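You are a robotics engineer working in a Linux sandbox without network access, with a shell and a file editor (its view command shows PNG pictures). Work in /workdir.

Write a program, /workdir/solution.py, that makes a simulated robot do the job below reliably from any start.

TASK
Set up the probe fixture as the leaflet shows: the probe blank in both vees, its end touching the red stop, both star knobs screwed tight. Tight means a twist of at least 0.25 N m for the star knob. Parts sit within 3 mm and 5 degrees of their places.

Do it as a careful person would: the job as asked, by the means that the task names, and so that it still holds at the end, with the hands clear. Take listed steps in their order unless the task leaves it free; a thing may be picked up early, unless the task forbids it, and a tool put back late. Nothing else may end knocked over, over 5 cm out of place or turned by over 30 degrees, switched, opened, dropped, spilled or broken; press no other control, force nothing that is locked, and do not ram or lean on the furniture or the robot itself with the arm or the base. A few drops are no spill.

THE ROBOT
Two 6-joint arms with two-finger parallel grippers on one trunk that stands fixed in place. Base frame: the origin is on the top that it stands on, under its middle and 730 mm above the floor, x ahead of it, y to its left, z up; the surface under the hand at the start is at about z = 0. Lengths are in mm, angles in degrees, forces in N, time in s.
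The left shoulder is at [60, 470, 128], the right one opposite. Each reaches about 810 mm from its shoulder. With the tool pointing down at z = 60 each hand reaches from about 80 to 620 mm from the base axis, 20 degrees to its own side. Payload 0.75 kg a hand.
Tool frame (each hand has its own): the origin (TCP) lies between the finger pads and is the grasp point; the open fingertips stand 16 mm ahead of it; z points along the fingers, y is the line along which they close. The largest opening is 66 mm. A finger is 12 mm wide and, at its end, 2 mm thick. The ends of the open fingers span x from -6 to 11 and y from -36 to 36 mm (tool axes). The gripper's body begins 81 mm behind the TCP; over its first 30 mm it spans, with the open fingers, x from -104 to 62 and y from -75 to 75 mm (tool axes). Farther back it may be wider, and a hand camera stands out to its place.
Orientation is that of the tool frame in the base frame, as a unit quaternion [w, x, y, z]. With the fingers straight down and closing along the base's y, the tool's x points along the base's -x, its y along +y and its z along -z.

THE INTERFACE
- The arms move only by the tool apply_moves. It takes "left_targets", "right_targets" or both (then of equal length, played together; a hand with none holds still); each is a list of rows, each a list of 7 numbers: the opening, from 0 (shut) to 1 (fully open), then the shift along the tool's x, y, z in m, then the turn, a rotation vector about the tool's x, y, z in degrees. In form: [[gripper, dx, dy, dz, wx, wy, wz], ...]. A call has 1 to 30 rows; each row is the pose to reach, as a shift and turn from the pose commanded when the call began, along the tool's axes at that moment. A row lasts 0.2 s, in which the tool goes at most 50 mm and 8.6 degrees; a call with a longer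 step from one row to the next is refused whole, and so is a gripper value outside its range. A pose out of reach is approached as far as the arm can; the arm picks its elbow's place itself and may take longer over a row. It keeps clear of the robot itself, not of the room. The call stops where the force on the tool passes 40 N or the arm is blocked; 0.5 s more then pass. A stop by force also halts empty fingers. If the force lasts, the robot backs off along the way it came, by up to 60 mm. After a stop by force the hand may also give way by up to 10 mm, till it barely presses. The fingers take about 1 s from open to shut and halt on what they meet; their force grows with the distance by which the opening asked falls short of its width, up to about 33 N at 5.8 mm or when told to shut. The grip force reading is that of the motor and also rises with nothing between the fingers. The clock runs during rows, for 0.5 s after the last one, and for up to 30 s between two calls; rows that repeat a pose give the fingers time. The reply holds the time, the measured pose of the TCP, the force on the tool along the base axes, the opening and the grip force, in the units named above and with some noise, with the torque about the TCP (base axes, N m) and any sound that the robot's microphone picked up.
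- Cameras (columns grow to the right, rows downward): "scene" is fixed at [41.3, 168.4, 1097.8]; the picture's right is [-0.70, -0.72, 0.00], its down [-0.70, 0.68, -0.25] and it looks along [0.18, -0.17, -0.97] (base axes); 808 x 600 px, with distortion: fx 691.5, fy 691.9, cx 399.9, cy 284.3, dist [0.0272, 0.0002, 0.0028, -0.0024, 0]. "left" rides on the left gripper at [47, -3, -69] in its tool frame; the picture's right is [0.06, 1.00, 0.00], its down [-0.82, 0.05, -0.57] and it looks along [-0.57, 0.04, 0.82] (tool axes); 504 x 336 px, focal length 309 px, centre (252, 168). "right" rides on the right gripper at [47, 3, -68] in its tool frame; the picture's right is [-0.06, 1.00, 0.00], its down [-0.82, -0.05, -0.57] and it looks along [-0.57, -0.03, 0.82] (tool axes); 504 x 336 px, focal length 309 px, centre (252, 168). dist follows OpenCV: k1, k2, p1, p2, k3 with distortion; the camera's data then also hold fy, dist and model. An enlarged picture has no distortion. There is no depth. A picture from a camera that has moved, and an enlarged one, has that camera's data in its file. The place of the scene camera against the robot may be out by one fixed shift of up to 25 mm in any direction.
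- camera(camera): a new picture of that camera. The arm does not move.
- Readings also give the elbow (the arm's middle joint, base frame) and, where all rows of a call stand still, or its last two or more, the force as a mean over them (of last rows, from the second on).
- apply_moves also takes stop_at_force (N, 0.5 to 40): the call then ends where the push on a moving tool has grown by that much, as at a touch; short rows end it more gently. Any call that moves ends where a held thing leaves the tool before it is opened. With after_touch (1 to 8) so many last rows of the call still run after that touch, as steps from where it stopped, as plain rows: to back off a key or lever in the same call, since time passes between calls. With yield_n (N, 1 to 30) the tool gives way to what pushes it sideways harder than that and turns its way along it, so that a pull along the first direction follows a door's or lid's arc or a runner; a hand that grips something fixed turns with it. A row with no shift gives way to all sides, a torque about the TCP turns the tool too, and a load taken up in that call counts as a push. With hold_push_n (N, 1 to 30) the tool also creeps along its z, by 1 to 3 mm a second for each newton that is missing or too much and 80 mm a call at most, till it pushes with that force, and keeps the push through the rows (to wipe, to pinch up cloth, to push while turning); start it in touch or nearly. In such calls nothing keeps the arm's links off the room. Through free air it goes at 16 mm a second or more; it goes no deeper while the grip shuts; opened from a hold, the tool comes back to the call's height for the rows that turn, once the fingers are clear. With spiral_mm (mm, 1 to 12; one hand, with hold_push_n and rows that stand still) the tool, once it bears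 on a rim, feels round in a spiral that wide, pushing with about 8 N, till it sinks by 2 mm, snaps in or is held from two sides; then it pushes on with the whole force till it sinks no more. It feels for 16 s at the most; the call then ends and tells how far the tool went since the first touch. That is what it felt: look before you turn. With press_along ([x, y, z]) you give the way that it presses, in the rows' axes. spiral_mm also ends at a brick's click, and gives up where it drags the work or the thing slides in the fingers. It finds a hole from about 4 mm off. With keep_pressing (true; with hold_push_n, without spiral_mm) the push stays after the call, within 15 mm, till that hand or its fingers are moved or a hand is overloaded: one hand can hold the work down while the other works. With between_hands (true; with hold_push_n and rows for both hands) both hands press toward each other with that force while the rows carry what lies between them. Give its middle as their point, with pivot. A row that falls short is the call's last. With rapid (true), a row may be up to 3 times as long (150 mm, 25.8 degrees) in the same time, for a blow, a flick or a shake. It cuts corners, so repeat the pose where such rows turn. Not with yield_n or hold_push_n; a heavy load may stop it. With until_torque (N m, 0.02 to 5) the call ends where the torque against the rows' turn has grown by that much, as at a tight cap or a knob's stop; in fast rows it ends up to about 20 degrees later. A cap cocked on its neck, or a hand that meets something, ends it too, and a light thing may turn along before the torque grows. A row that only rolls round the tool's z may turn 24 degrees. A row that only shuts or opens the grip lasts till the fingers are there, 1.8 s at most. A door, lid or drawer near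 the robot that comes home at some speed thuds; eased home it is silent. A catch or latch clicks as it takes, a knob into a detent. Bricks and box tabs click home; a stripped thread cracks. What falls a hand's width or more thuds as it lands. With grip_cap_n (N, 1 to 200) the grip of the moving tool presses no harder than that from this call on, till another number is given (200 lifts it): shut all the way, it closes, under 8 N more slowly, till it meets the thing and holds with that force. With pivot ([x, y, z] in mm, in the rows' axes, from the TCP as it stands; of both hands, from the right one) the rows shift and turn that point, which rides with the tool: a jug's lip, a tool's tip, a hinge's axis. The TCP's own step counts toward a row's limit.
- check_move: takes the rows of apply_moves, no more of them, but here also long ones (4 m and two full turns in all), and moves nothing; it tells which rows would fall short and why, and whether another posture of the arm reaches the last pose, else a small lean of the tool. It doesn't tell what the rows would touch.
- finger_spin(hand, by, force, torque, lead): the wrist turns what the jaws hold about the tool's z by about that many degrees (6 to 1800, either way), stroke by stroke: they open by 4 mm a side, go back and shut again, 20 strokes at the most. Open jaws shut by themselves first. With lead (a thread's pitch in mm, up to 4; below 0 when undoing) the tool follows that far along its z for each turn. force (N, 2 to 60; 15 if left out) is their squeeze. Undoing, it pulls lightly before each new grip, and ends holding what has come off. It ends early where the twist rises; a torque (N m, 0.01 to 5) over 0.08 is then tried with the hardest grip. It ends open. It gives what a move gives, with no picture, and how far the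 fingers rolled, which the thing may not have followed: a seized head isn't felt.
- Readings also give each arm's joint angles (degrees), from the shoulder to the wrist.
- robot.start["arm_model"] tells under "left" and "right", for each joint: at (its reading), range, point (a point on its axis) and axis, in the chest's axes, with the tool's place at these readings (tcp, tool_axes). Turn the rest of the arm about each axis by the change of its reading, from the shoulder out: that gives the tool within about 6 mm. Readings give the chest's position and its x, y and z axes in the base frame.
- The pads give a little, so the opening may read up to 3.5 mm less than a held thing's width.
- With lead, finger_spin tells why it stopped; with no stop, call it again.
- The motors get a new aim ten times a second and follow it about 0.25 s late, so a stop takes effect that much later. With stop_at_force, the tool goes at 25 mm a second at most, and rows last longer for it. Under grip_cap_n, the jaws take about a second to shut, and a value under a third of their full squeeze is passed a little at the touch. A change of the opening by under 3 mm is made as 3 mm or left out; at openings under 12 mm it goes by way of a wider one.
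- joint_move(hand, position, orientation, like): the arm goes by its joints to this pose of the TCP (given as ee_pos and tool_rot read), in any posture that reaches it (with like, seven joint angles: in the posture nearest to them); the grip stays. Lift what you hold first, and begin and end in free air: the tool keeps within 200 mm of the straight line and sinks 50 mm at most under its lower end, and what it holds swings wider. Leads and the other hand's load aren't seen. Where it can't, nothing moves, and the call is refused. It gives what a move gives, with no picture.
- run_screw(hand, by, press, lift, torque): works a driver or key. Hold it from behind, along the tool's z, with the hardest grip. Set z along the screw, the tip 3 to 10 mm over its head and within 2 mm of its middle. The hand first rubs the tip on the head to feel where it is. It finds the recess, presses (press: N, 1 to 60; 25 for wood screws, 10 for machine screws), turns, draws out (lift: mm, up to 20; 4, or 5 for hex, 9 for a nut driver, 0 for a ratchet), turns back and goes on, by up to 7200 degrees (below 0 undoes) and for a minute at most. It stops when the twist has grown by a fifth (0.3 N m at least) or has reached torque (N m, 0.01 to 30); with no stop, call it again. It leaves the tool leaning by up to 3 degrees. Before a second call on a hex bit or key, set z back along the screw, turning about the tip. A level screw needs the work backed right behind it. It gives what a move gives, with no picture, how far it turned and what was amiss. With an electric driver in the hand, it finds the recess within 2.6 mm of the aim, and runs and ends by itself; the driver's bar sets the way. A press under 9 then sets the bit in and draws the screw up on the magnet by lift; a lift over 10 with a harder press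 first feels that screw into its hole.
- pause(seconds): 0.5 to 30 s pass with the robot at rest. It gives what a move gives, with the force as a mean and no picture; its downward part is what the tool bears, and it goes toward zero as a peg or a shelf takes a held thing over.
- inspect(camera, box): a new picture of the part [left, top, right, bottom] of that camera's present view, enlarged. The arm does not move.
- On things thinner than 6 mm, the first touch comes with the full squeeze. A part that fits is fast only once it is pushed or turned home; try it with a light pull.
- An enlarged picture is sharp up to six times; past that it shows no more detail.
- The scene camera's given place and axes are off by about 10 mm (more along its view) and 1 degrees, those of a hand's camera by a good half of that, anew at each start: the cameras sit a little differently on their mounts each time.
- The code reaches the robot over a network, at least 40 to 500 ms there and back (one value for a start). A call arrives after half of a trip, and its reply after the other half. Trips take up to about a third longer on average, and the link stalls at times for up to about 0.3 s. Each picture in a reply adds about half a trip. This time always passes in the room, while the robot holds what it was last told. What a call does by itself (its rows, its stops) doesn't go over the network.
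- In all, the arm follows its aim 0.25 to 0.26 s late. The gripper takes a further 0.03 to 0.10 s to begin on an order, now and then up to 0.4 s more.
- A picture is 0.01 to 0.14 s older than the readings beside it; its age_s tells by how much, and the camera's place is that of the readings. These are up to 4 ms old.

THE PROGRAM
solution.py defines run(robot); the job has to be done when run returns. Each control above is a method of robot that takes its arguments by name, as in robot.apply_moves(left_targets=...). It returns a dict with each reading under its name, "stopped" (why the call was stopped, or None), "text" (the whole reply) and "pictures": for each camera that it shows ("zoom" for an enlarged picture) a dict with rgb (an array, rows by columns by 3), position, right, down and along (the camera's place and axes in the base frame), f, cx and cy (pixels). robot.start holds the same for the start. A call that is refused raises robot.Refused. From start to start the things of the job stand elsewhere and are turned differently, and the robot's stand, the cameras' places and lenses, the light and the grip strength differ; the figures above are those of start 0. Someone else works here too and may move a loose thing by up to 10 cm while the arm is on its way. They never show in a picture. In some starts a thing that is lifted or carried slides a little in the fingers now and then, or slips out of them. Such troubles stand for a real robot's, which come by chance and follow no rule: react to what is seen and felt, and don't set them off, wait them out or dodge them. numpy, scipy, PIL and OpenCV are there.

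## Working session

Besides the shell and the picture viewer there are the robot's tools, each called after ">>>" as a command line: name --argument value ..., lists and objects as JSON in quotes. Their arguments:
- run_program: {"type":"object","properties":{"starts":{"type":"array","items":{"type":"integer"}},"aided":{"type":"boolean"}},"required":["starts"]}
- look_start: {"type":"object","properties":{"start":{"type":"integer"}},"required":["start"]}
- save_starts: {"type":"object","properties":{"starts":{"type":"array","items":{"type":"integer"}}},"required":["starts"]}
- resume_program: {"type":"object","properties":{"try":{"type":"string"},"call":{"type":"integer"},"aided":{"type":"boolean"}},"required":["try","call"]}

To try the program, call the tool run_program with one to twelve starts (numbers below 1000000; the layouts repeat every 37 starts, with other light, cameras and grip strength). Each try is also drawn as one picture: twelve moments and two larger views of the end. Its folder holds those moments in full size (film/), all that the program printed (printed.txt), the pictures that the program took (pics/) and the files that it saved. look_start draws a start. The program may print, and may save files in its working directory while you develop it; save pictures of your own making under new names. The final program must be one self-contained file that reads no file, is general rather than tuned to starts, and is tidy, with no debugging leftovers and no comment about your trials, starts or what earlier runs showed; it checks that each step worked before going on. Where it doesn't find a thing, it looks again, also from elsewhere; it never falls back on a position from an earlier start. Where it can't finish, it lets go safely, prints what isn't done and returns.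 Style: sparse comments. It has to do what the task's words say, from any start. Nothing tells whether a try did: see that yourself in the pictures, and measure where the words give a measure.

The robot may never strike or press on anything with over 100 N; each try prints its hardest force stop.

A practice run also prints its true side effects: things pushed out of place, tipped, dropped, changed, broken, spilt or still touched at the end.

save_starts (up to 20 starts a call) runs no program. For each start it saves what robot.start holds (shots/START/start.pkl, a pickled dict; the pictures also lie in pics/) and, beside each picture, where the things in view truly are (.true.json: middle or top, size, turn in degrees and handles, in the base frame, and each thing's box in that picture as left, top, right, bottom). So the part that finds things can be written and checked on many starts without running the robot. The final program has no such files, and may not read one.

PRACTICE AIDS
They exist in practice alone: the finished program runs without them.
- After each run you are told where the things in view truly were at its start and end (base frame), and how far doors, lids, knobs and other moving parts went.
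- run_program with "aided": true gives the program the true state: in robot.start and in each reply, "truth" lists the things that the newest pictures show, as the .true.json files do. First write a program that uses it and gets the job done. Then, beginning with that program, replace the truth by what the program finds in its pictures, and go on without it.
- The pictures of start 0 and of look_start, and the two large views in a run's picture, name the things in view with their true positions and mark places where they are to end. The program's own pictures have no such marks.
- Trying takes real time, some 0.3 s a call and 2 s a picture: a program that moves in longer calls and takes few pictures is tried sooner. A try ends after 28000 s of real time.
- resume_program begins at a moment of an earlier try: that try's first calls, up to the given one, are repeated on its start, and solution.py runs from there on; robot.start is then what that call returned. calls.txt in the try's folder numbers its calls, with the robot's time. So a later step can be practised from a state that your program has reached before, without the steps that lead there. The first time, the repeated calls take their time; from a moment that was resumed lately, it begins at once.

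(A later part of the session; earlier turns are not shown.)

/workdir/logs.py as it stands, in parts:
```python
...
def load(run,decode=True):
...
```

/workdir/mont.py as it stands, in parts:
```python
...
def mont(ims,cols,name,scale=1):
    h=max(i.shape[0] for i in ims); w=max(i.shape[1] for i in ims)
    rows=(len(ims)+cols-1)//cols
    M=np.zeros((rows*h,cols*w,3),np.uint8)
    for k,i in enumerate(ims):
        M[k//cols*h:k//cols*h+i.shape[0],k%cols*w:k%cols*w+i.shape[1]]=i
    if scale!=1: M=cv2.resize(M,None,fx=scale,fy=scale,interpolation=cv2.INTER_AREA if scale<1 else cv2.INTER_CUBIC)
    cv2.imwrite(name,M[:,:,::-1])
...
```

```bash
cd /workdir && cat src/b_sight.py; for s in 0 1 4 9 10 14 22 28 30 32 34 36; do echo -n "$s: "; grep "plate agreement" runs/017_start$s/log.txt | awk '{printf "%s ", $NF}'; echo; done
```

```text
LIGHT = np.log(np.arange(256, dtype=np.float32) + 6)
LENS, GRAIN, CANNY = 309.0, 1.5, 35
FINGER_EDGES = [((16.4, 19.5, -24), (8.5, 1.7, 15.5), 3), ((8.4, 1.2, 16), (8.4, 0.3, 16), 0.5),
                ((7.7, 0, 16), (-0.9, 0, 16), 1.5), ((-1.6, 0, 15.5), (-17.8, 4.5, -29), 3)]
FINGER_SHADE = [(x, y, z) for x0, x1, y0, y1, z in ((-2, 9, -0.4, 2, 16.5), (-11.5, 14.3, 2.1, 14, -10), (-22, 20.5, 5, 28, -40), (-36, 38, 6, 64, -62))
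                for x in (x0, x1) for y in (y0, y1)]


def ramp(x, lo, hi):
    return np.clip((x - lo) / (hi - lo), 0, 1)


def tones(rgb):
    """Log brightness, redness and blueness."""
    c = LIGHT[rgb]
    return np.stack([c.mean(-1), c[..., 0] - c[..., 1], c[..., 2] - c[..., 1]], -1)


def remap(image, uv, how=cv2.INTER_LINEAR, outside=None):
    flat = np.asarray(uv, np.float32).reshape(-1, 2)
    grid = np.concatenate([flat, np.zeros((-len(flat) % 512 or 512, 2), np.float32)]).reshape(-1, 512, 2)
    border = cv2.BORDER_REPLICATE if outside is None else cv2.BORDER_CONSTANT
    out = cv2.remap(image, grid, None, how, borderMode=border, borderValue=outside or 0)
    return out.reshape(-1, *image.shape[2:])[:len(flat)].reshape(np.shape(uv)[:-1] + image.shape[2:])


def contrast(d):
    """Size of colour differences, with hue weighted over brightness."""
    return np.sqrt(d.mean(-1) ** 2 + 4 * (d[..., 0] - d[..., 1]) ** 2 + 2 * (d[..., 2] - d[..., 1]) ** 2)


def lens_frame(picture):
    axes = np.array([picture["right"], picture["down"], picture["along"]]).T
    return frame(Rotation.from_matrix(axes).as_matrix(), picture["position"])


class View:
    """A hand camera's picture, with its pose as the arm's calibration gives it."""

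    def __init__(self, rig, picture, width):
        self.rig, self.width = rig, width
        self.rgb = cv2.GaussianBlur(np.ascontiguousarray(picture["rgb"][..., :3]), (3, 3), 0.6)
        self.f, self.centre = picture["f"], np.array([picture["cx"], picture["cy"]]) - 0.5
        self.lens, self.gaps, self.plain = lens_frame(picture), None, None
        rows = self.rgb[:self.rgb.shape[0] // 6 * 6].reshape(-1, 6, *self.rgb.shape[1:])[:, :3].mean(1)
        self.grain = np.median(contrast(rows[:, 2::3] - rows[:, :-2:3]))
        self.n = _R and _R.n  #D
        self.refresh()

    @property
    def q(self):
        return self.rig.joints_at(self.lens)

    def refresh(self):
        self.set_pose(self.rig.camera_pose(self.q))
        self.hidden = np.zeros(self.rgb.shape[:2], np.uint8)
        for side in (-1, 1):
            c = apply(inv(self.rig.mount), finger_points(FINGER_SHADE, self.width, side))
            uv = c[:, :2] / np.maximum(c[:, 2:], 3) * self.f + self.centre
            self.hide(uv[:12])
            self.hide(uv[8:])

    def hide(self, uv):
        cv2.fillConvexPoly(self.hidden, cv2.convexHull(np.round(uv).astype(np.int32)), 1)

    def set_pose(self, T):
        self.T, self.eye = T, T[:3, 3]

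    def project(self, X):
        c = (X - self.eye) @ self.T[:3, :3]
        return c[..., :2] / np.maximum(c[..., 2:], 1) * self.f + self.centre

    def scale(self, point):
        """Pixels to the millimetre at a point."""
        return self.f / max((point - self.eye) @ self.T[:3, 2], 1)

    def clear(self, uv):
        return remap(self.hidden, uv, cv2.INTER_NEAREST, 1) == 0

    def tones(self, uv):
        return tones(remap(self.rgb, uv)) - self.rig.mat

    def normals(self, X, tangent):
        """Image points, and image normals that point to the tangent's right as the camera sees it."""
        uv = self.project(X)
        d = self.project(X + 0.1 * tangent) - uv
        d /= np.linalg.norm(d, axis=-1, keepdims=True) + 1e-9
        return uv, np.stack([-d[..., 1], d[..., 0]], -1)

    def slopes(self, X, normal, about):
        """How far each point moves along its image normal for a turn (degrees) about a point and for a shift."""
        c = (X - self.eye) @ self.T[:3, :3]
        g = np.column_stack([normal, -(normal * c[:, :2]).sum(1) / c[:, 2]]) * (self.f / c[:, 2:]) @ self.T[:3, :3].T
        return np.hstack([np.radians(np.cross(X - about, g)), g])

    def edge_gaps(self):
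        """For eight directions of the normal, each pixel's distance to such an edge, in eighths of a pixel."""
        if self.gaps is None:
            c = np.log(self.rgb.astype(np.float32) + 20)
            t = np.stack([c.mean(-1), 2 * (c[..., 0] - c[..., 1]), 1.4 * (c[..., 2] - c[..., 1])], -1)
            gx, gy = (cv2.Sobel(t, cv2.CV_32F, *d, scale=0.25) for d in ((1, 0), (0, 1)))
            xx, yy, xy = (gx * gx).sum(-1), (gy * gy).sum(-1), (gx * gy).sum(-1)
            size, way = np.sqrt(np.hypot(xx - yy, 2 * xy)), np.arctan2(2 * xy, xx - yy) / 2
            size = 1000 * np.maximum(size - GRAIN * self.grain * np.exp(-t[..., 0]), 0)
            edge = cv2.Canny((size * np.cos(way)).astype(np.int16), (size * np.sin(way)).astype(np.int16), CANNY, 2 * CANNY, L2gradient=True) > 0
            edge &= self.hidden == 0
            along = [edge & (np.cos(2 * way - k * np.pi / 4) > 0.68) for k in range(8)]
            self.gaps = np.array([8 * np.minimum(cv2.distanceTransform(np.uint8(~e), cv2.DIST_L2, 3), 31.9) for e in along], np.uint8)
        return self.gaps

    def profiles(self, uv, normal, offsets):
        line = uv[:, None] + normal[:, None] * offsets[:, None]
        along = np.stack([normal[:, 1], -normal[:, 0]], -1)[:, None]
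        rgb = remap(self.rgb, np.stack([line - 1.3 * along, line, line + 1.3 * along])).astype(np.float32).mean(0)
        return rgb, self.clear(line)

    def find_edges(self, uv, normal, reach, rise=None, masked=True):
        """Offset along the normal and strength of the best edge; rise weights the change of tones if its sense is known."""
        step = max(0.5, reach / 12)
        k = max(1, round(1 / step))
        n = int(reach / step) + k + 1
        offsets = np.arange(-n, n + 1) * step
        rgb, clear = self.profiles(uv, normal, offsets)
        if not masked:
            clear = np.ones_like(clear)
        d = rgb[:, 2 * k:] - rgb[:, :-2 * k]
        d *= np.maximum(1 - GRAIN * self.grain / (contrast(d) + 1e-6), 0)[..., None] / (ndimage.uniform_filter1d(rgb, 6 * k + 1, 1)[:, k:-k] + 14)
        e = contrast(d)
        if rise is not None:
            signed = (np.stack([d.mean(-1), d[..., 0] - d[..., 1], d[..., 2] - d[..., 1]], -1) * rise[:, None]).sum(-1)
            e = np.where(np.abs(rise).sum(1)[:, None] > 0, np.maximum(signed, 0), e)
        offsets = offsets[k:-k]
        a, b, c = e[:, :-2], e[:, 1:-1], e[:, 2:]
        peaks = (b >= a) & (b > c) & clear[:, :-2 * k - 2] & clear[:, 2 * k + 2:]
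        j = (peaks * np.sqrt(np.minimum(b, 0.6)) * np.exp(-(offsets[1:-1] / reach) ** 2)).argmax(1)
        i = np.arange(len(j))
        a, b, c = a[i, j], b[i, j], c[i, j]
        found = peaks[i, j]
        return offsets[j + 1] + found * step / 2 * (a - c) / np.minimum(a - 2 * b + c, -1e-6), b * found


def is_mat(t):
    return ramp(t[..., 1], 0.16, 0.07) * ramp(t[..., 2], 0.32, 0.2)


def is_wood(t):
    return ramp(t[..., 1], 0.22, 0.34) * ramp(t[..., 1], 1.0, 0.8) * ramp(t[..., 2], -0.06, -0.18)


def is_grey(t):
    return ramp(t[..., 1], 0.07, 0.16) * ramp(t[..., 1], 0.6, 0.45) * ramp(t[..., 2], -0.18, -0.06) * ramp(t[..., 2], 0.5, 0.35)


def is_steel(t):
    return ramp(t[..., 1], 0.06, 0.12) * ramp(t[..., 1], 0.42, 0.3) * ramp(t[..., 2], -0.12, -0.02) * ramp(t[..., 2], 0.38, 0.28) * ramp(t[..., 0], 3.7, 4.2)


def is_polished(t):
    return is_steel(t) * (0.3 + 0.7 * ramp(t[..., 0], 4.25, 4.8))


def is_black(t):
    return np.maximum(ramp(t[..., 0], 4.1, 3.6), is_steel(t) * ramp(t[..., 0], 5.0, 4.5)) * ramp(t[..., 1], 0.8, 0.6)


def is_red(t):
    return ramp(t[..., 1], 0.55, 0.85)


def is_brass(t):
    return ramp(t[..., 2] + t[..., 1] / 2, -0.14, -0.3) * ramp(t[..., 0], 3.5, 4.0)


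def is_blue(t):
    return ramp(t[..., 2] - t[..., 1], 0.12, 0.3)


def is_paper(t):
    return ramp(t[..., 0], 4.7, 5.0) * is_grey(t)


def segment(a, b, spacing):
    a, b = np.asarray(a, float), np.asarray(b, float)
    n = max(2, round(np.linalg.norm(b - a) / spacing))
    return a + (b - a) * ((np.arange(n) + 0.5) / n)[:, None], np.tile(unit(b - a), (n, 1))


def circle(centre, radius, n):
    a = (np.arange(n) + 0.5) * 2 * np.pi / n
    out = np.column_stack([np.cos(a), np.sin(a), np.zeros(n)])
    return centre + radius * out, np.cross(UP, out)


def joined(pieces):
    return tuple(np.concatenate(column) for column in zip(*pieces))


def finger_points(points, width, side):
    return (np.asarray(points, float) + [0, width / 2, 0]) * [1, side, 1]


def finger_outline(width):
    pieces = []
    for side in (-1, 1):
        for a, b, spacing in FINGER_EDGES:
            X, t = segment(*finger_points([a, b], width, side), spacing)
            pieces.append((X, t * side))
    return joined(pieces)
0: 0.72 0.83 0.69 0.75 0.63 0.79 0.27 0.76 0.71 0.88 0.78 0.75 0.69 0.81 0.81 0.89 0.78 0.87 0.75 0.85 
1: 0.70 0.71 0.74 0.80 0.67 0.68 0.78 0.80 0.68 0.59 0.80 0.76 0.77 0.75 0.76 0.31 0.85 0.75 0.64 
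4: 0.90 0.87 0.80 0.88 0.89 0.80 0.71 0.68 0.74 0.67 0.79 0.81 0.80 0.80 0.78 0.86 0.85 0.70 0.88 
9: 0.53 0.66 0.76 0.68 0.77 0.81 0.79 0.64 0.56 0.60 0.64 0.75 0.58 0.80 0.85 0.77 0.74 0.69 0.84 0.88 0.69 0.84 
10: 0.74 0.69 0.81 0.80 0.85 0.82 0.39 0.64 0.71 0.70 0.81 0.76 0.83 0.71 0.84 0.85 0.88 0.87 0.81 
14: 0.64 0.83 0.69 0.88 0.83 0.79 0.79 0.35 0.80 0.86 0.55 0.79 0.55 0.76 0.85 0.91 0.86 0.75 0.86 
22: 0.46 
28: 0.82 0.84 0.82 0.86 0.71 0.80 0.82 0.88 0.88 0.88 0.82 0.78 0.91 0.69 0.72 0.80 0.86 0.89 0.84 
30: 0.78 0.85 0.78 0.87 0.68 0.83 0.58 0.62 0.75 0.84 0.71 0.38 0.40 
32: 0.87 0.83 
34: 0.74 0.68 0.73 0.89 0.85 0.88 0.30 0.73 0.64 0.56 0.80 0.77 0.75 0.76 0.82 0.85 0.92 0.65 0.81 
36: 0.76 0.80 0.88 0.74 0.78 0.69 0.82 0.52 0.78 0.74 0.47 0.75 0.81 0.67 0.74 0.86 0.82 0.81 0.79 0.75 0.78 
```

```bash
cd /workdir && cat logs.py src/dev.py mont.py ev_cal.py; ls runs/017_start30 runs/017_start30/pics | head -30; sed -n '696,716p' runs/017_start30/calls.txt | cut -c1-150
```

```text
import pickle,cv2,glob
def load(run,decode=True):
    d=sorted(glob.glob(f'/workdir/runs/{run}*'),key=len)[0]
    out=[]
    with open(d+'/log.pkl','rb') as f:
        while True:
            try: e=pickle.load(f)
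            except Exception: break
            if decode:
                for p in e[3].get('pictures',{}).values(): p['rgb']=cv2.imdecode(p['rgb'],cv2.IMREAD_UNCHANGED)
            out.append(e)
    return out
import pickle as _pk, sys as _sys
np.set_printoptions(suppress=True,linewidth=250,precision=2)
_R=None
class Rec:
    def __init__(s, robot):
        global _R; _R=s
        s.r=robot; s.start=robot.start; s.Refused=robot.Refused; s.n=0; s.t=0; s.truth={}; s.mis=[]
        s.f=open('log.pkl','wb'); s.txt=open('log.txt','w'); s.put('start',{},robot.start)
    def put(s,name,kw,r):
        s.t=r.get('time_s',s.t)
        for t in r.get('truth',[]): s.truth[t['name'],tuple(t['centre'])]=(s.n,t)
        d={k:v for k,v in r.items() if k not in('pictures','truth')}
        d['true']=[(t['name'],t['centre'],t.get('tilt'),t.get('yaw')) for t in r.get('truth',[])] if r.get('pictures') else []
        d['pictures']={c:{a:(cv2.imencode('.png',b)[1] if a=='rgb' else b) for a,b in p.items()} for c,p in r.get('pictures',{}).items()}
        _pk.dump((s.n,name,kw,d),s.f); s.f.flush()
        if r.get('sound') or 'sound' in r.get('text',''): log('SOUND',[l for l in r['text'].split('\n') if 'sound' in l])
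    def __getattr__(s,name):
        def call(**kw):
            s.n+=1
            r=getattr(s.r,name)(**kw); s.put(name,kw,r); return r
        return call
def note(name,**kw):
    if _R: _pk.dump((_R.n,'note:'+name,kw,{}),_R.f)
def log(*a):
    if not _R: return print(*a)
    print('%d|%.0f'%(_R.n,_R.t),*a,file=_R.txt,flush=True)
    if a[0]=='MISHAP': _R.mis.append('%d %s'%(_R.n,str(a[1])[:60]))
def note_fit(kind,T,views,terrain,prior):
    import zlib
    note('fit',where=_sys._getframe(1).f_code.co_name,kind=kind.name,T=T,prior=prior,
         views=[dict(n=v.n,T=v.T,mat=v.rig.mat,hidden=zlib.compress(np.packbits(v.hidden).tobytes(),1)) for v in views],
         height=zlib.compress(terrain.height.tobytes(),1),floor=zlib.compress(terrain.floor.tobytes(),1))
def truth_gap(scene,part):
    pl=[t for n,t in _R.truth.values() if t['name']=='tooling plate'] if _R else []
    if not pl: return ''
    G=scene.plate.T@inv(frame(rot([0,0,pl[-1]['yaw']]),[*pl[-1]['centre'][:2],0]))
    d=[np.linalg.norm(apply(G,t['centre'])-part.centre) for n,t in _R.truth.values() if part.kind.name.split()[-1] in t['name']]
    return 'T%.0f'%min(d or [999])
def finish():
    import resource
    print('t %.0f cpu %.0f MB %d'%(_R.t,time.process_time(),resource.getrusage(0).ru_maxrss/1024),_R.mis[:6])
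import pickle,sys,numpy as np,cv2
def mont(ims,cols,name,scale=1):
    h=max(i.shape[0] for i in ims); w=max(i.shape[1] for i in ims)
    rows=(len(ims)+cols-1)//cols
    M=np.zeros((rows*h,cols*w,3),np.uint8)
    for k,i in enumerate(ims):
        M[k//cols*h:k//cols*h+i.shape[0],k%cols*w:k%cols*w+i.shape[1]]=i
    if scale!=1: M=cv2.resize(M,None,fx=scale,fy=scale,interpolation=cv2.INTER_AREA if scale<1 else cv2.INTER_CUBIC)
    cv2.imwrite(name,M[:,:,::-1])
from PIL import Image
def L(p): return np.array(Image.open(p).convert('RGB'))
if __name__=='__main__':
    a=sys.argv[1:]; cols=int(a[0]); sc=float(a[1])
    mont([L(p) for p in a[2:]],cols,'/workdir/tmp/m.png',sc)
"""replays the survey with the present code, then judges the hover pictures"""
from tr import *
import os
run=sys.argv[1]; L0=load(run,False); L=[e for e in L0 if not e[1].startswith('note')]
os.makedirs('/workdir/tmp/ev',exist_ok=True); os.chdir('/workdir/tmp/ev')
def dec(r):
    r=dict(r); r['pictures']={c:dict(p,rgb=cv2.imdecode(p['rgb'],-1)) for c,p in r['pictures'].items()}; return r
class Fake:
    class Refused(Exception): pass
    def __init__(s): s.start=dec(L[0][3]); s.i=0
    def __getattr__(s,name):
        def call(**kw):
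            s.i+=1; assert L[s.i][1]==name,(s.i,name,L[s.i][1]); return dec(L[s.i][3])
        return call
log=lambda *a:None
Scene.spot=lambda *a:None
if 'nostud' in sys.argv: plate_mark=lambda:Landmark("plate", PLATE_HALF, PLATE_TOP, is_grey, HOLES)
job=Job(Fake()); job.survey()
print(run,job.plate.place,[a.rig.lens_shift for a in job.arms])
byn={e[0]:e for e in L}
def offsets(v,cover):
    out=[]; P=job.plate.T; eye=apply(inv(P),v.eye)
    for X,t in [circle([*h,PLATE_TOP-.6],4.15,24) for h in HOLES]+[circle([*h,PLATE_TOP+STUD_TOP-1],4,24) for h in STUDS]:
        c=X.mean(0)
        if c[2]>50: k=(X[:,:2]-c[:2])@unit(eye[:2]-c[:2])<.7; X,t=X[k],t[k]
        W=apply(P,X); uv,n=v.normals(W,t@P[:3,:3].T); k=v.clear(uv)&~cover(v.eye,W)&((W-v.eye)@v.T[:3,2]>20)
        if k.mean()<.8: continue
        o,s=v.find_edges(uv[k],n[k],5,np.tile([1.,0,0],(k.sum(),1))); g=s>.15
        if g.mean()<.7: continue
        J=v.slopes(W[k][g],n[k][g],W[0])[:,3:5]; d=np.linalg.lstsq(J,o[g],rcond=None)[0]
        if np.std(J@d-o[g])<.8: out.append((c[2]>50,*(d@P[:2,:2])))
    return out
B,A=[],[]
for r,t,truth in gauges(run):
    e=byn.get(t['n']-1)
    if e and e[1]=='camera' and t['stack'][2]=='engage':
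        arm=job.arms[t['side']=='right']; arm.take(byn[t['n']-2][3] if byn[t['n']-2][1]=='apply_moves' else byn[t['n']-3][3])
        p=dec(e[3])['pictures'][arm.side]; arm.rig.tie(read_pose(arm.reply,arm.side),lens_frame(p))
        v=View(arm.rig,p,arm.width); kind=KINDS[r['kind']]
        T=job.bare.with_parts(Part(k,job.plate.T@s) for k in STEPS[:STEPS.index(kind)] for s in k.seats)
        v.hide(v.project(apply(arm.pose@r['T'],kind.shape.corners)))
        b=offsets(v,T.hides); ag=job.plate.agreement([v],T.hides)
        job.calibration.measure([v],2,[job.plate],T.hides); job.calibration.solve(.5,1)
        a=offsets(v,T.hides); B+=b; A+=a
        if 'v' in sys.argv: print(t['n'],arm.side,kind.name,'agree %.2f'%ag,'gap',v.eye-arm.rig.camera_pose(arm.q)[:3,3],np.array(b).round(1).tolist(),np.array(a).round(1).tolist())
for nm,D in(('before',np.array(B)),('after',np.array(A))):
    print(nm,*[('stud' if k else 'hole',len(D[D[:,0]==k]),D[D[:,0]==k,1:].mean(0),D[D[:,0]==k,1:].std(0)) for k in(0,1)])
runs/017_start30:
calls.txt
film
film.png
log.pkl
log.txt
pics
printed.txt
solution.py

runs/017_start30/pics:
000_left.json
000_left.png
000_right.json
000_right.png
000_scene.json
000_scene.png
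008_left.json
008_left.png
010_left.json
010_left.png
012_left.json
012_left.png
015_left.json
015_left.png
018_left.json
018_left.png
020_left.json
020_left.png
023_left.json
696 1265.0 s camera
697 1267.7 s apply_moves
698 1267.8 s camera
699 1272.7 s apply_moves
700 1272.9 s camera
701 1277.3 s apply_moves
702 1277.5 s camera
703 1280.9 s apply_moves
704 1281.1 s camera
705 1289.2 s apply_moves
706 1289.4 s camera
707 1294.8 s apply_moves
708 1295.0 s camera
709 1298.4 s apply_moves
710 1298.6 s camera
711 1305.3 s apply_moves
712 1305.5 s camera
713 1309.1 s apply_moves
714 1311.0 s apply_moves
715 1311.2 s inspect
716 1317.7 s apply_moves
```

```bash
cd /workdir && python - <<'E'
from logs import load
from mont import mont
L={e[0]:e for e in load('017_start30') if not e[1].startswith('note')}
ims=[list(L[n][3]['pictures'].values())[0]['rgb'] for n in (645,696,698,700,702,704,706,708,710)]
mont(ims,3,'tmp/m.png')
E
cat replay.py tr.py src/state.py
```

```text
"""replay a run's own program on its log; dumps states at gauges/engage and checkpoints of the job"""
import sys,os,pickle,zlib,inspect,glob
from logs import load
RUN=sys.argv[1]
d=sorted(glob.glob(f'/workdir/runs/{RUN}*'),key=len)[0]
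L=[e for e in load(RUN,False) if not e[1].startswith('note')]
os.makedirs('/workdir/tmp/rp'+RUN,exist_ok=True); os.chdir('/workdir/tmp/rp'+RUN)
exec(open(d+'/solution.py').read())
exec(open('/workdir/src/state.py').read())
def dec(r):
    r=dict(r); r['pictures']={c:dict(p,rgb=cv2.imdecode(p['rgb'],-1)) for c,p in r['pictures'].items()}; return r
class Fake:
    class Refused(Exception): pass
    def __init__(s): s.start=dec(L[0][3]); s.i=0
    def __getattr__(s,name):
        def call(**kw):
            if s.i+1>=len(L): sys.exit()
            if L[s.i+1][0]!=_R.n: raise s.Refused('replayed refusal')
            s.i+=1; assert L[s.i][1]==name,(s.i,name,L[s.i][1]); return dec(L[s.i][3])
        return call
out=open(d+'/trace.pkl','wb')
JOB=[]
_ji=Job.__init__
def ji(s,r): JOB.append(s); _ji(s,r)
Job.__init__=ji
def note(name,**kw):
    job=JOB[0]
    if job.plate is None: return
    stack=[f.function for f in inspect.stack(0)]
    arm=job.busy
    if arm is None: return
    rec=dict(n=_R.n,name=name,stack=stack[1:8],plate=job.plate.T,side=arm.side,q=arm.q,pose=arm.pose,cam=arm.rig.camera_pose(arm.q),mount=arm.rig.mount,errors=arm.rig.errors,
             load=arm.held and (arm.held.kind.name,arm.held.T),width=arm.width)
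    f=inspect.currentframe()
    while f:
        if f.f_code.co_name in('engage','insert') and 'goal' in f.f_locals: rec['goal']=f.f_locals['goal']
        if f.f_code.co_name=='engage': rec['k']=f.f_locals.get('k'); rec['offset']=f.f_locals.get('offset')
        f=f.f_back
    if name=='fit': rec['where']=kw['where']; rec['T']=kw['T']; rec['kind']=kw['kind']
    pickle.dump(rec,out); out.flush()
Rec.put=lambda s,name,kw,r: None
_p=Job.persist
def persist(s,tries,step,*det):
    if step.__name__=='tighten' or step.__name__=='install' and det[0] in (STRAP,KNOB): save_state(s,f'{d}/state{_R.n}.pkl',det)
    return _p(s,tries,step,*det)
Job.persist=persist
run(Fake())
"""trace access: in-hand pictures with the plate model overlaid"""
from fits import *
def trace(run):
    d=sorted(glob.glob(f'/workdir/runs/{run}*'),key=len)[0]; out=[]
    with open(d+'/trace.pkl','rb') as f:
        while True:
            try: out.append(pickle.load(f))
            except Exception: return out
def gauges(run):
    R={r['n']:r for r in records(run) if r['where']=='gauge'}
    truth={n:r['true'] for n,name,kw,r in load(run,False) if r.get('true')}
    for t in trace(run):
        if t['name']=='fit' and t['where']=='gauge' and t['n'] in R: yield R[t['n']],t,truth.get(t['n'])
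if __name__=='__main__':
    ims=[]
    for item in sys.argv[1:]:
        if '_' in item: G={t['n']:(r,t) for r,t,_ in gauges(item)}; continue
        r,t=G[int(item)]; kind,(v,),_=opened(r)
        im=draw(v,kind.shape,r['T'],'%s %d'%(r['run'][9:],t['n']))
        v.set_pose(t['cam'])
        X=[circle([*h,PLATE_TOP],5,24)[0] for h in HOLES]+[circle([*h,PLATE_TOP+STUD_TOP],3,24)[0] for h in STUDS]+[circle([*h,PLATE_TOP+STUD_TOP-1],4,24)[0] for h in STUDS]+[circle([*h,PLATE_TOP+16],3.2,24)[0] for h in HOLES[:4] if kind is VEE]
        for u in v.project(apply(t['plate'],np.concatenate(X))):
            if abs(u).max()<2000: cv2.circle(im,tuple(np.round(u*16).astype(int).tolist()),14,(255,60,60),-1,16,4)
        ims.append(im)
    mont(ims,3,'/workdir/tmp/m.png',1)
import pickle as _pk, gzip as _gz
def _named():
    t={k:v for k,v in globals().items() if isinstance(v,(Kind,Shape)) and k.isupper()}
    for k,v in list(t.items()):
        if isinstance(v,Kind): t[k+'.shape']=v.shape
    for k,v in FURNISHINGS.items():
        for i,(s,T) in enumerate(v): t['F%s%d'%(k,i)]=s
    t.update({k:v for k,v in globals().items() if isinstance(v,type) and k in 'Job Scene Arm Rig Chain Friction Calibration Landmark Part Load View Terrain'.split() or k.startswith('is_')})
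    return t
def save_state(job,path,extra=None):
    ids={id(v):k for k,v in _named().items()}; ids[id(job.arms[0].robot)]='robot'
    class P(_pk.Pickler):
        def persistent_id(s,o):
            if isinstance(o,np.ndarray) and o.ndim>1 and o.shape[-2:]==(336,504) and o.ndim==3: return 'none'
            if isinstance(o,np.ndarray) and o.shape[:2]==(336,504) and id(o) not in keep: return 'blank%d'%o.ndim
            return ids.get(id(o))
    keep={id(a) for p in job.parts for v in p.views for a in (v.rgb,v.hidden)}
    with _gz.open(path,'wb',1) as f: P(f).dump((job,extra))
def load_state(path,robot):
    t=_named(); t.update(robot=robot,none=None,blank2=np.zeros((336,504),np.uint8),blank3=np.zeros((336,504,3),np.uint8))
    class U(_pk.Unpickler):
        def persistent_load(s,k): return t[k]
    with _gz.open(path,'rb') as f: return U(f).load()
```

View /workdir/tmp/m.png

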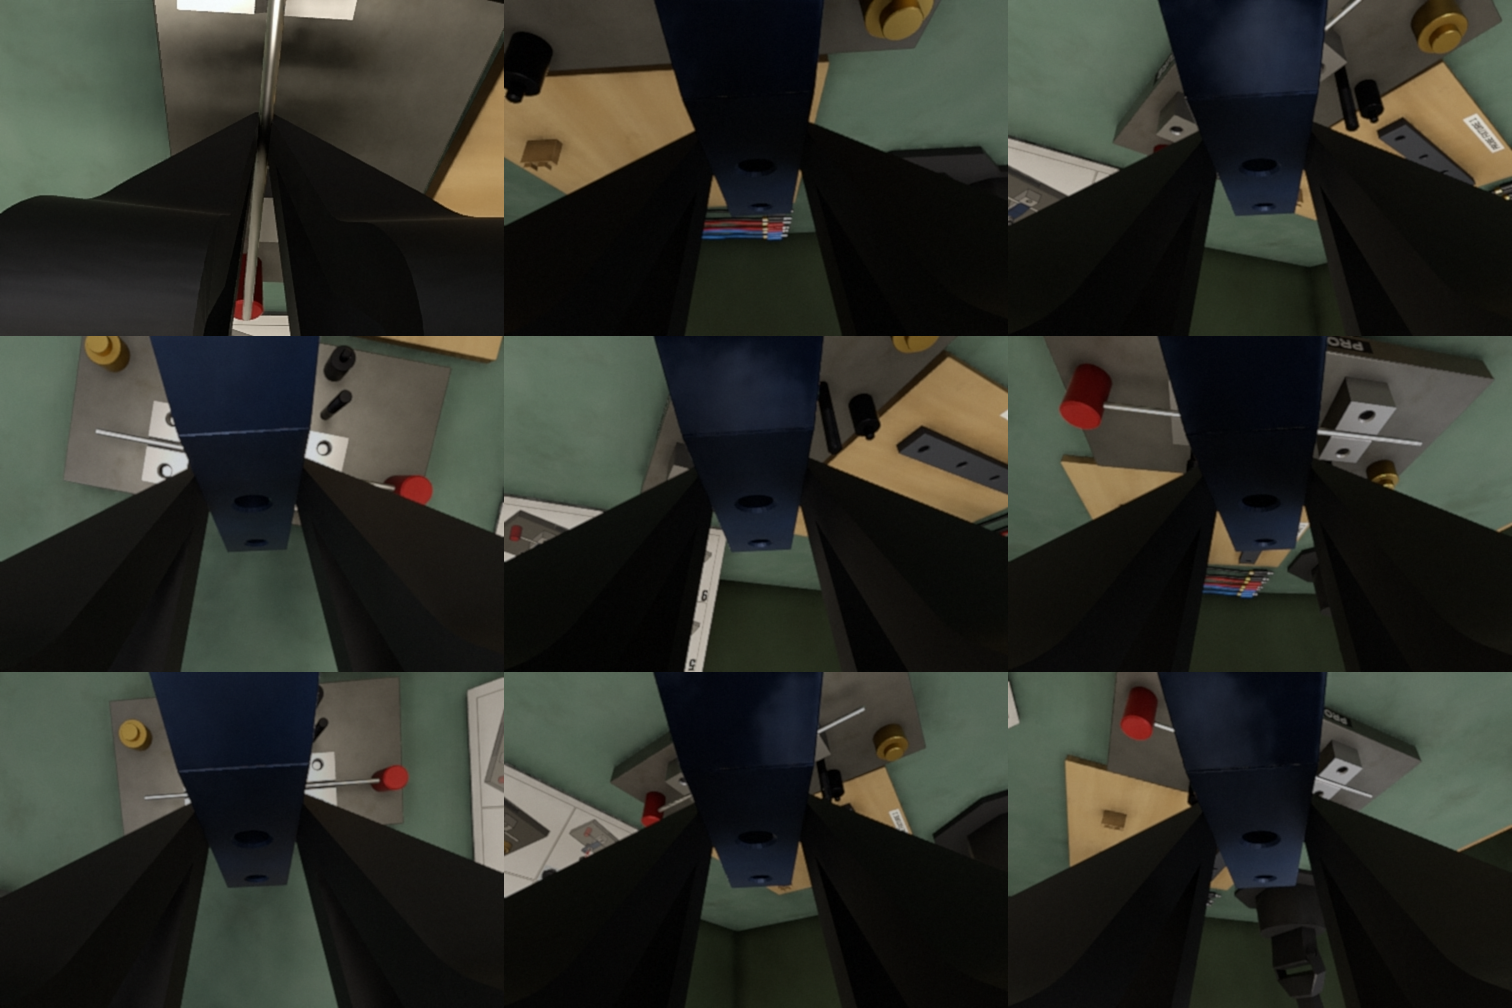

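```bash
cd /workdir && for s in 1 9 14 28 36; do echo "=== $s"; grep -n -B7 -A16 MISHAP runs/017_start$s/log.txt | cut -d- -f2- | cut -c1-200; done
```

```text
=== 1
660|1116 examine washer [ 292.58 -310.26   18.78] moved [-0.04  0.05 -0.02] tilt 0 score 0.77 T1
660|1116 plan washer right cost 2.0 tilts 10 10  [402.47  29.69  56.3 ]
663|1122   near 40 [-0.03  0.15 -0.13] share 0.68
666|1125   near 14 [0.09 0.   0.02] share 0.73
668|1128   at grasp [0.71 1.14 1.11] opening 36
669|1130   shut w 20.3 off -0.2 [-0.02  0.    0.2 ]
671|1132   gauge 0 [0.75 0.75 0.81] [-0.49  0.    1.23] [0.03 1.45 0.  ] w 20.3
285:671|1132 MISHAP the washer cannot be put down as it is held
673|1134   gauge 0 [0.77 0.77 0.82] [-0.08 -0.09  0.05] [-0.01  0.14  0.  ] w 20.3
676|1138   gauge 0 [0.7 0.7 0.8] [ 0.02 -0.13  0.31] [0.02 0.6  0.  ] w 20.3
679|1144   set down 0.561410124999064 [-1.1, -4.8, 0.0]
686|1155 examine washer [180.48  -0.22   2.01] moved [-0.36 -0.74 -0.15] tilt 0 score 0.65 T0
686|1155 plan washer left cost 0.8 tilts 0 0  [402.47  29.69  56.3 ]
690|1166   near 40 [ 0.04  0.06 -0.01] share 0.67
693|1169   near 14 [ 0.13 -0.   -0.01] share 0.64
695|1172   at grasp [-0.5   0.23 -0.04] opening 36
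696|1174   shut w 20.3 off 0.2 [ 0.1   0.   -0.09]
698|1176   gauge 0 [0.74 0.74 0.8 ] [ 0.05 -0.03  0.28] [-0.02  1.05  0.  ] w 20.3
701|1179   gauge 0 [0.76 0.76 0.78] [ 0.08  0.29 -0.38] [-0.05  0.46  0.  ] w 20.3
702|1179   plate agreement 0.76
704|1183   over [-0.59 -0.04 -0.15]
705|1185   in [-0.15  0.3  -0.47] [1.7, -3.9, 0.9]
706|1186   down 0 10 [-0.13  0.16 -2.29] [1.3, -0.9, 1.9]
707|1188   down 0 5 [-0.14  0.57  0.13] [0.9, -0.8, 0.0]
=== 9
516|874 examine strap clamp [ 209.67 -135.37   13.7 ] moved [-0.54 -0.84 -0.24] tilt 0 score 0.83 T2
516|874 plan strap clamp right cost 1.2 tilts 20 20  [309.7   98.87  45.3 ]
519|878   near 40 [-0.04 -0.03  0.02] share 0.80
522|882   near 14 [-0.02 -0.04  0.03] share 0.47
524|885   at grasp [0.92 0.45 0.47] opening 36
525|886   shut w 21.3 off 0.3 [-0.26  0.   -0.14]
526|888 SHORT [] [ 54.43   8.45 113.35  20.33  62.14 -96.99] [-0.5, 0.8, -2.2]
228:527|889 MISHAP the right arm was stopped: stopped in row 7 (right hand): the held thing left the tool; the commanded pose is now the measured one
533|898 examine strap clamp [ 211.42 -135.26   13.92] moved [ 2.68  0.23 -0.73] tilt 0 score 0.78 T1
533|898 plan strap clamp right cost 1.2 tilts 20 20  [309.7   98.87  45.3 ]
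536|903   near 40 [-0.02 -0.09  0.03] share 0.74
539|906   near 14 [ 0.   -0.11  0.06] share 0.51
541|910   at grasp [-0.05  0.27 -0.05] opening 36
542|911   shut w 21.3 off 0.0 [-0.02  0.   -0.11]
544|913   gauge 0 [0.79 0.79 0.79] [ 0.13 -0.06  0.35] [-0.07 -0.16  0.1 ] w 21.3
547|918   gauge 0 [0.79 0.79 0.79] [0.27 0.03 0.11] [-0.06  0.13  0.01] w 21.3
548|918   plate agreement 0.85
550|922   over [0.5  0.03 0.06]
551|924   in [0.29 0.75 2.29] [0.1, -2.3, 12.6]
552|926   in [-0.8  -0.53 -2.91] [2.8, 3.1, 0.0]
553|928   down 0 10 [-0.33 -0.93 -1.7 ] [-1.3, -2.2, -1.6]
554|929   down 0 5 [ 0.1  -0.38  0.32] [0.3, 1.3, -0.2]
555|930   down 0 -1 [-0.38  0.18  0.89] [0.3, 0.4, 3.7]
556|930   gauge 0 [0.78 0.78 0.78] [-0.07  0.01 -0.08] [-0.01 -0.14  0.04] w 21.3
=== 14
339|580 examine vee block [328.57 211.84  19.85] moved [0.1  0.03 0.07] tilt 0 score 0.81 T1
339|580 plan vee block left cost 0.0 tilts 0 0  [399.26  31.12  22.  ]
342|588   near 40 [-0.09 -0.01 -0.1 ] share 0.80
345|591   near 14 [ 0.02 -0.04  0.01] share 0.79
347|594   at grasp [ 0.39 -0.36  0.19] opening 42
348|595   shut w 27.8 off 0.3 [ 0.05  0.   -0.09]
349|597 SHORT [] [-45.1    9.48 106.58   2.43  62.69 -43.09] [-0.8, 0.4, -1.0]
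118:350|598 MISHAP the left arm was stopped: stopped in row 8 (left hand): the held thing left the tool; the commanded pose is now the measured one
356|606 examine vee block [328.21 210.67  19.47] moved [-0.48 -0.58 -0.6 ] tilt 0 score 0.82 T2
356|606 plan vee block left cost 0.0 tilts 0 0  [399.26  31.12  22.  ]
359|610   near 40 [ 0.04 -0.05  0.11] share 0.82
362|614   near 14 [-0.02 -0.1   0.06] share 0.80
364|617   at grasp [0.4  0.07 0.31] opening 42
365|618   shut w 27.8 off -0.2 [ 0.05  0.   -0.24]
367|620   gauge 0 [0.84 0.84 0.84] [-0.03  0.02 -0.1 ] [0.09 0.18 0.17] w 27.8
370|624   gauge 0 [0.82 0.82 0.82] [ 0.14 -0.03 -0.08] [0.05 0.18 0.05] w 27.8
371|624   plate agreement 0.79
373|628   over [-0.44  0.69 -0.09]
374|629   in [0.88 0.02 1.66] [-0.1, -0.9, 0.2]
375|630   down 0 10 [ 0.28  0.23 -0.85] [5.1, -7.0, -2.8]
376|632   down 0 5 [ 0.58 -0.02  1.36] [-1.2, 0.2, -1.4]
377|633   down 0 -1 [ 0.55 -0.18  1.73] [1.0, -1.3, 4.0]
378|633   gauge 0 [0.85 0.85 0.85] [-0.07  0.04 -0.06] [-0.11 -0.2  -0.06] w 27.8
383|642   seated vee block [ 0.52 -0.42  0.42] tilt 0.4 [0.76 0.76 0.4  0.12 0.12 0.76]
=== 28
327|556 plan vee block left cost 0.2 tilts 0 0  [223.07 -76.37  22.  ]
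330|563   near 40 [-0.14  0.02 -0.14] share 0.73
333|567   near 14 [0.06 0.13 0.15] share 0.79
335|570   at grasp [ 0.25 -0.46 -0.07] opening 42
336|571   shut w 27.9 off 0.3 [-0.1   0.    0.08]
338|573   gauge 0 [0.83 0.83 0.83] [0.11 0.06 0.05] [-0.08  0.1  -0.03] w 27.9
339|576 SHORT [] [-56.41  27.13  68.9    2.52  84.62 -62.97] [-1.6, 3.5, -1.2]
117:340|577 MISHAP the left arm was stopped: stopped in row 6 (left hand): the held thing left the tool; the commanded pose is now the measured one
345|584 examine vee block [315.7   66.74  30.76] moved [-17.01   2.39  19.48] tilt 82 score 0.01 T103
355|604 spot vee block [345. 173.  20.] t0 s0.78 T0; [368. 179.  19.] t6 s0.24 T23;
359|614 examine vee block [344.5  172.9   19.73] moved [-0.14  0.27 -0.22] tilt 0 score 0.80 T1
359|614 plan vee block left cost 0.2 tilts 0 0  [223.07 -76.37  22.  ]
362|617   near 40 [0.   0.01 0.07] share 0.80
365|620   near 14 [-0.04  0.    0.06] share 0.82
367|623   at grasp [ 0.12 -0.37  0.54] opening 42
368|624   shut w 27.9 off 0.2 [ 0.23 -0.    0.05]
370|626   gauge 0 [0.83 0.83 0.84] [0.05 0.15 2.47] [-0.26  0.17 -0.12] w 27.9
373|630   gauge 0 [0.81 0.81 0.81] [-0.12  0.03  0.07] [-0.09  0.02  0.05] w 27.9
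374|630   plate agreement 0.80
376|634   over [ 0.28 -0.38  0.45]
377|636   in [ 0.26  1.03 -1.61] [0.3, -1.4, -0.9]
378|638   down 0 5 [0.   1.01 0.72] [2.0, -6.6, -0.5]
379|639   down 0 -1 [0.04 0.82 1.71] [1.3, -2.6, 11.5]
380|639   gauge 0 [0.78 0.78 0.79] [-0.07 -0.01 -0.01] [-0.01 -0.12  0.01] w 27.9
-
633|1034 plan washer right cost 0.9 tilts 10 10  [230.74  31.82  56.3 ]
636|1038   near 40 [ 0.02  0.07 -0.07] share 0.68
639|1042   near 14 [ 0.06  0.02 -0.04] share 0.65
641|1045   at grasp [ 0.12 -0.71  0.99] opening 36
642|1046   shut w 20.4 off 0.4 [-0.04  0.   -0.06]
644|1048   gauge 0 [0.79 0.79 0.85] [-0.21  0.01  1.24] [-0.1   0.72 -0.02] w 20.4
645|1053 SHORT [] [64.9  41.28 48.14  4.88 97.91 46.8 ] [2.3, 2.9, 1.8]
263:646|1054 MISHAP the right arm was stopped: stopped in row 14 (right hand): the held thing left the tool; the commanded pose is now the measured one
651|1065 examine washer [283.29   4.03  33.71] moved [22.5  -0.16  9.67] tilt 67 score 0.34 T122
654|1074 examine washer [280.71  14.81  31.14] moved [19.93 10.62  7.09] tilt 68 score 0.16 T129
664|1094 spot washer [385. -54.   2.] t0 s0.69 T0; [378. -49.   8.] t16 s0.37 T11; [370. -53.  16.] t47 s0.18 T21;
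668|1105 examine washer [ 239.08 -455.24   18.76] moved [-0.13  0.15 -0.31] tilt 0 score 0.78 T1
668|1105 plan washer right cost 0.9 tilts 10 10  [230.74  31.82  56.3 ]
671|1111   near 40 [-0.03 -0.06 -0.08] share 0.73
674|1114   near 14 [-0.01 -0.06 -0.05] share 0.72
676|1117   at grasp [0.36 0.15 0.53] opening 36
677|1119   shut w 20.7 off 0.1 [ 0.08  0.   -0.09]
679|1121   gauge 0 [0.77 0.77 0.82] [-0.4   0.11  0.68] [0.09 0.17 0.02] w 20.7
682|1126   gauge 0 [0.8  0.8  0.82] [-0.1  -0.07 -0.03] [-0.07  0.24 -0.01] w 20.7
683|1126   plate agreement 0.69
685|1130   over [-0.46 -0.08  0.49]
686|1131   in [-0.07 -0.24 -0.6 ] [0.1, 1.2, 1.8]
687|1132   down 0 10 [ 0.34 -0.22 -3.1 ] [2.2, 6.5, 0.5]
688|1134   down 0 -1 [ 0.47 -0.37  0.6 ] [2.9, 5.1, 6.6]
=== 36
630|1087 examine strap clamp [ 329.06 -215.9    12.94] moved [-0.45  0.19  0.36] tilt 0 score 0.79 T3
630|1087 plan strap clamp right cost 1.4 tilts 20 20  [301.68  99.96  45.3 ]
633|1094   near 40 [ 0.05 -0.02  0.09] share 0.78
636|1098   near 14 [-0.03 -0.01  0.54] share 0.70
638|1101   at grasp [ 0.39  0.25 -0.65] opening 36
639|1102   shut w 21.4 off -0.5 [-0.18  0.    0.05]
640|1104 SHORT [] [ 52.68   3.44 120.12 -24.03  43.62  65.66] [-0.1, -1.0, -2.7]
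236:641|1105 MISHAP the right arm was stopped: stopped in row 7 (right hand): the held thing left the tool; the commanded pose is now the measured one
647|1114 examine strap clamp [ 327.13 -218.47   13.82] moved [-1.82 -4.07 -0.86] tilt 0 score 0.65 T2
647|1114 plan strap clamp right cost 1.2 tilts 20 20  [301.68  99.96  45.3 ]
650|1119   near 40 [-0.05  0.07 -0.  ] share 0.59
653|1122   near 14 [-0.02  0.1   0.05] share 0.58
655|1125   at grasp [0.19 0.42 0.15] opening 36
656|1127   shut w 21.4 off -0.4 [-0.22  0.   -0.11]
658|1129   gauge 0 [0.78 0.78 0.78] [-0.58 -0.1   0.95] [ 0.14 -0.6   0.3 ] w 21.4
661|1133   gauge 0 [0.74 0.74 0.74] [ 0.19  0.19 -0.01] [-0.32  0.58 -0.17] w 21.4
662|1133   plate agreement 0.81
664|1137   over [ 1.4  -3.39 -2.92]
666|1140   over [-0.23 -0.82 -3.9 ]
667|1141   in [-0.23 -0.39 -1.09] [4.1, 9.3, -0.8]
668|1143   down 0 10 [-0.3  -0.55  0.26] [2.2, 5.2, 0.3]
669|1144   down 0 5 [ 0.   -0.65 -0.28] [2.3, 4.9, 1.2]
670|1146   down 0 -1 [-0.19  0.16  0.9 ] [-0.1, 1.3, 7.3]
671|1146   gauge 0 [0.8 0.8 0.8] [-0.35  0.01  0.1 ] [-0.07  0.47 -0.03] w 21.4
```

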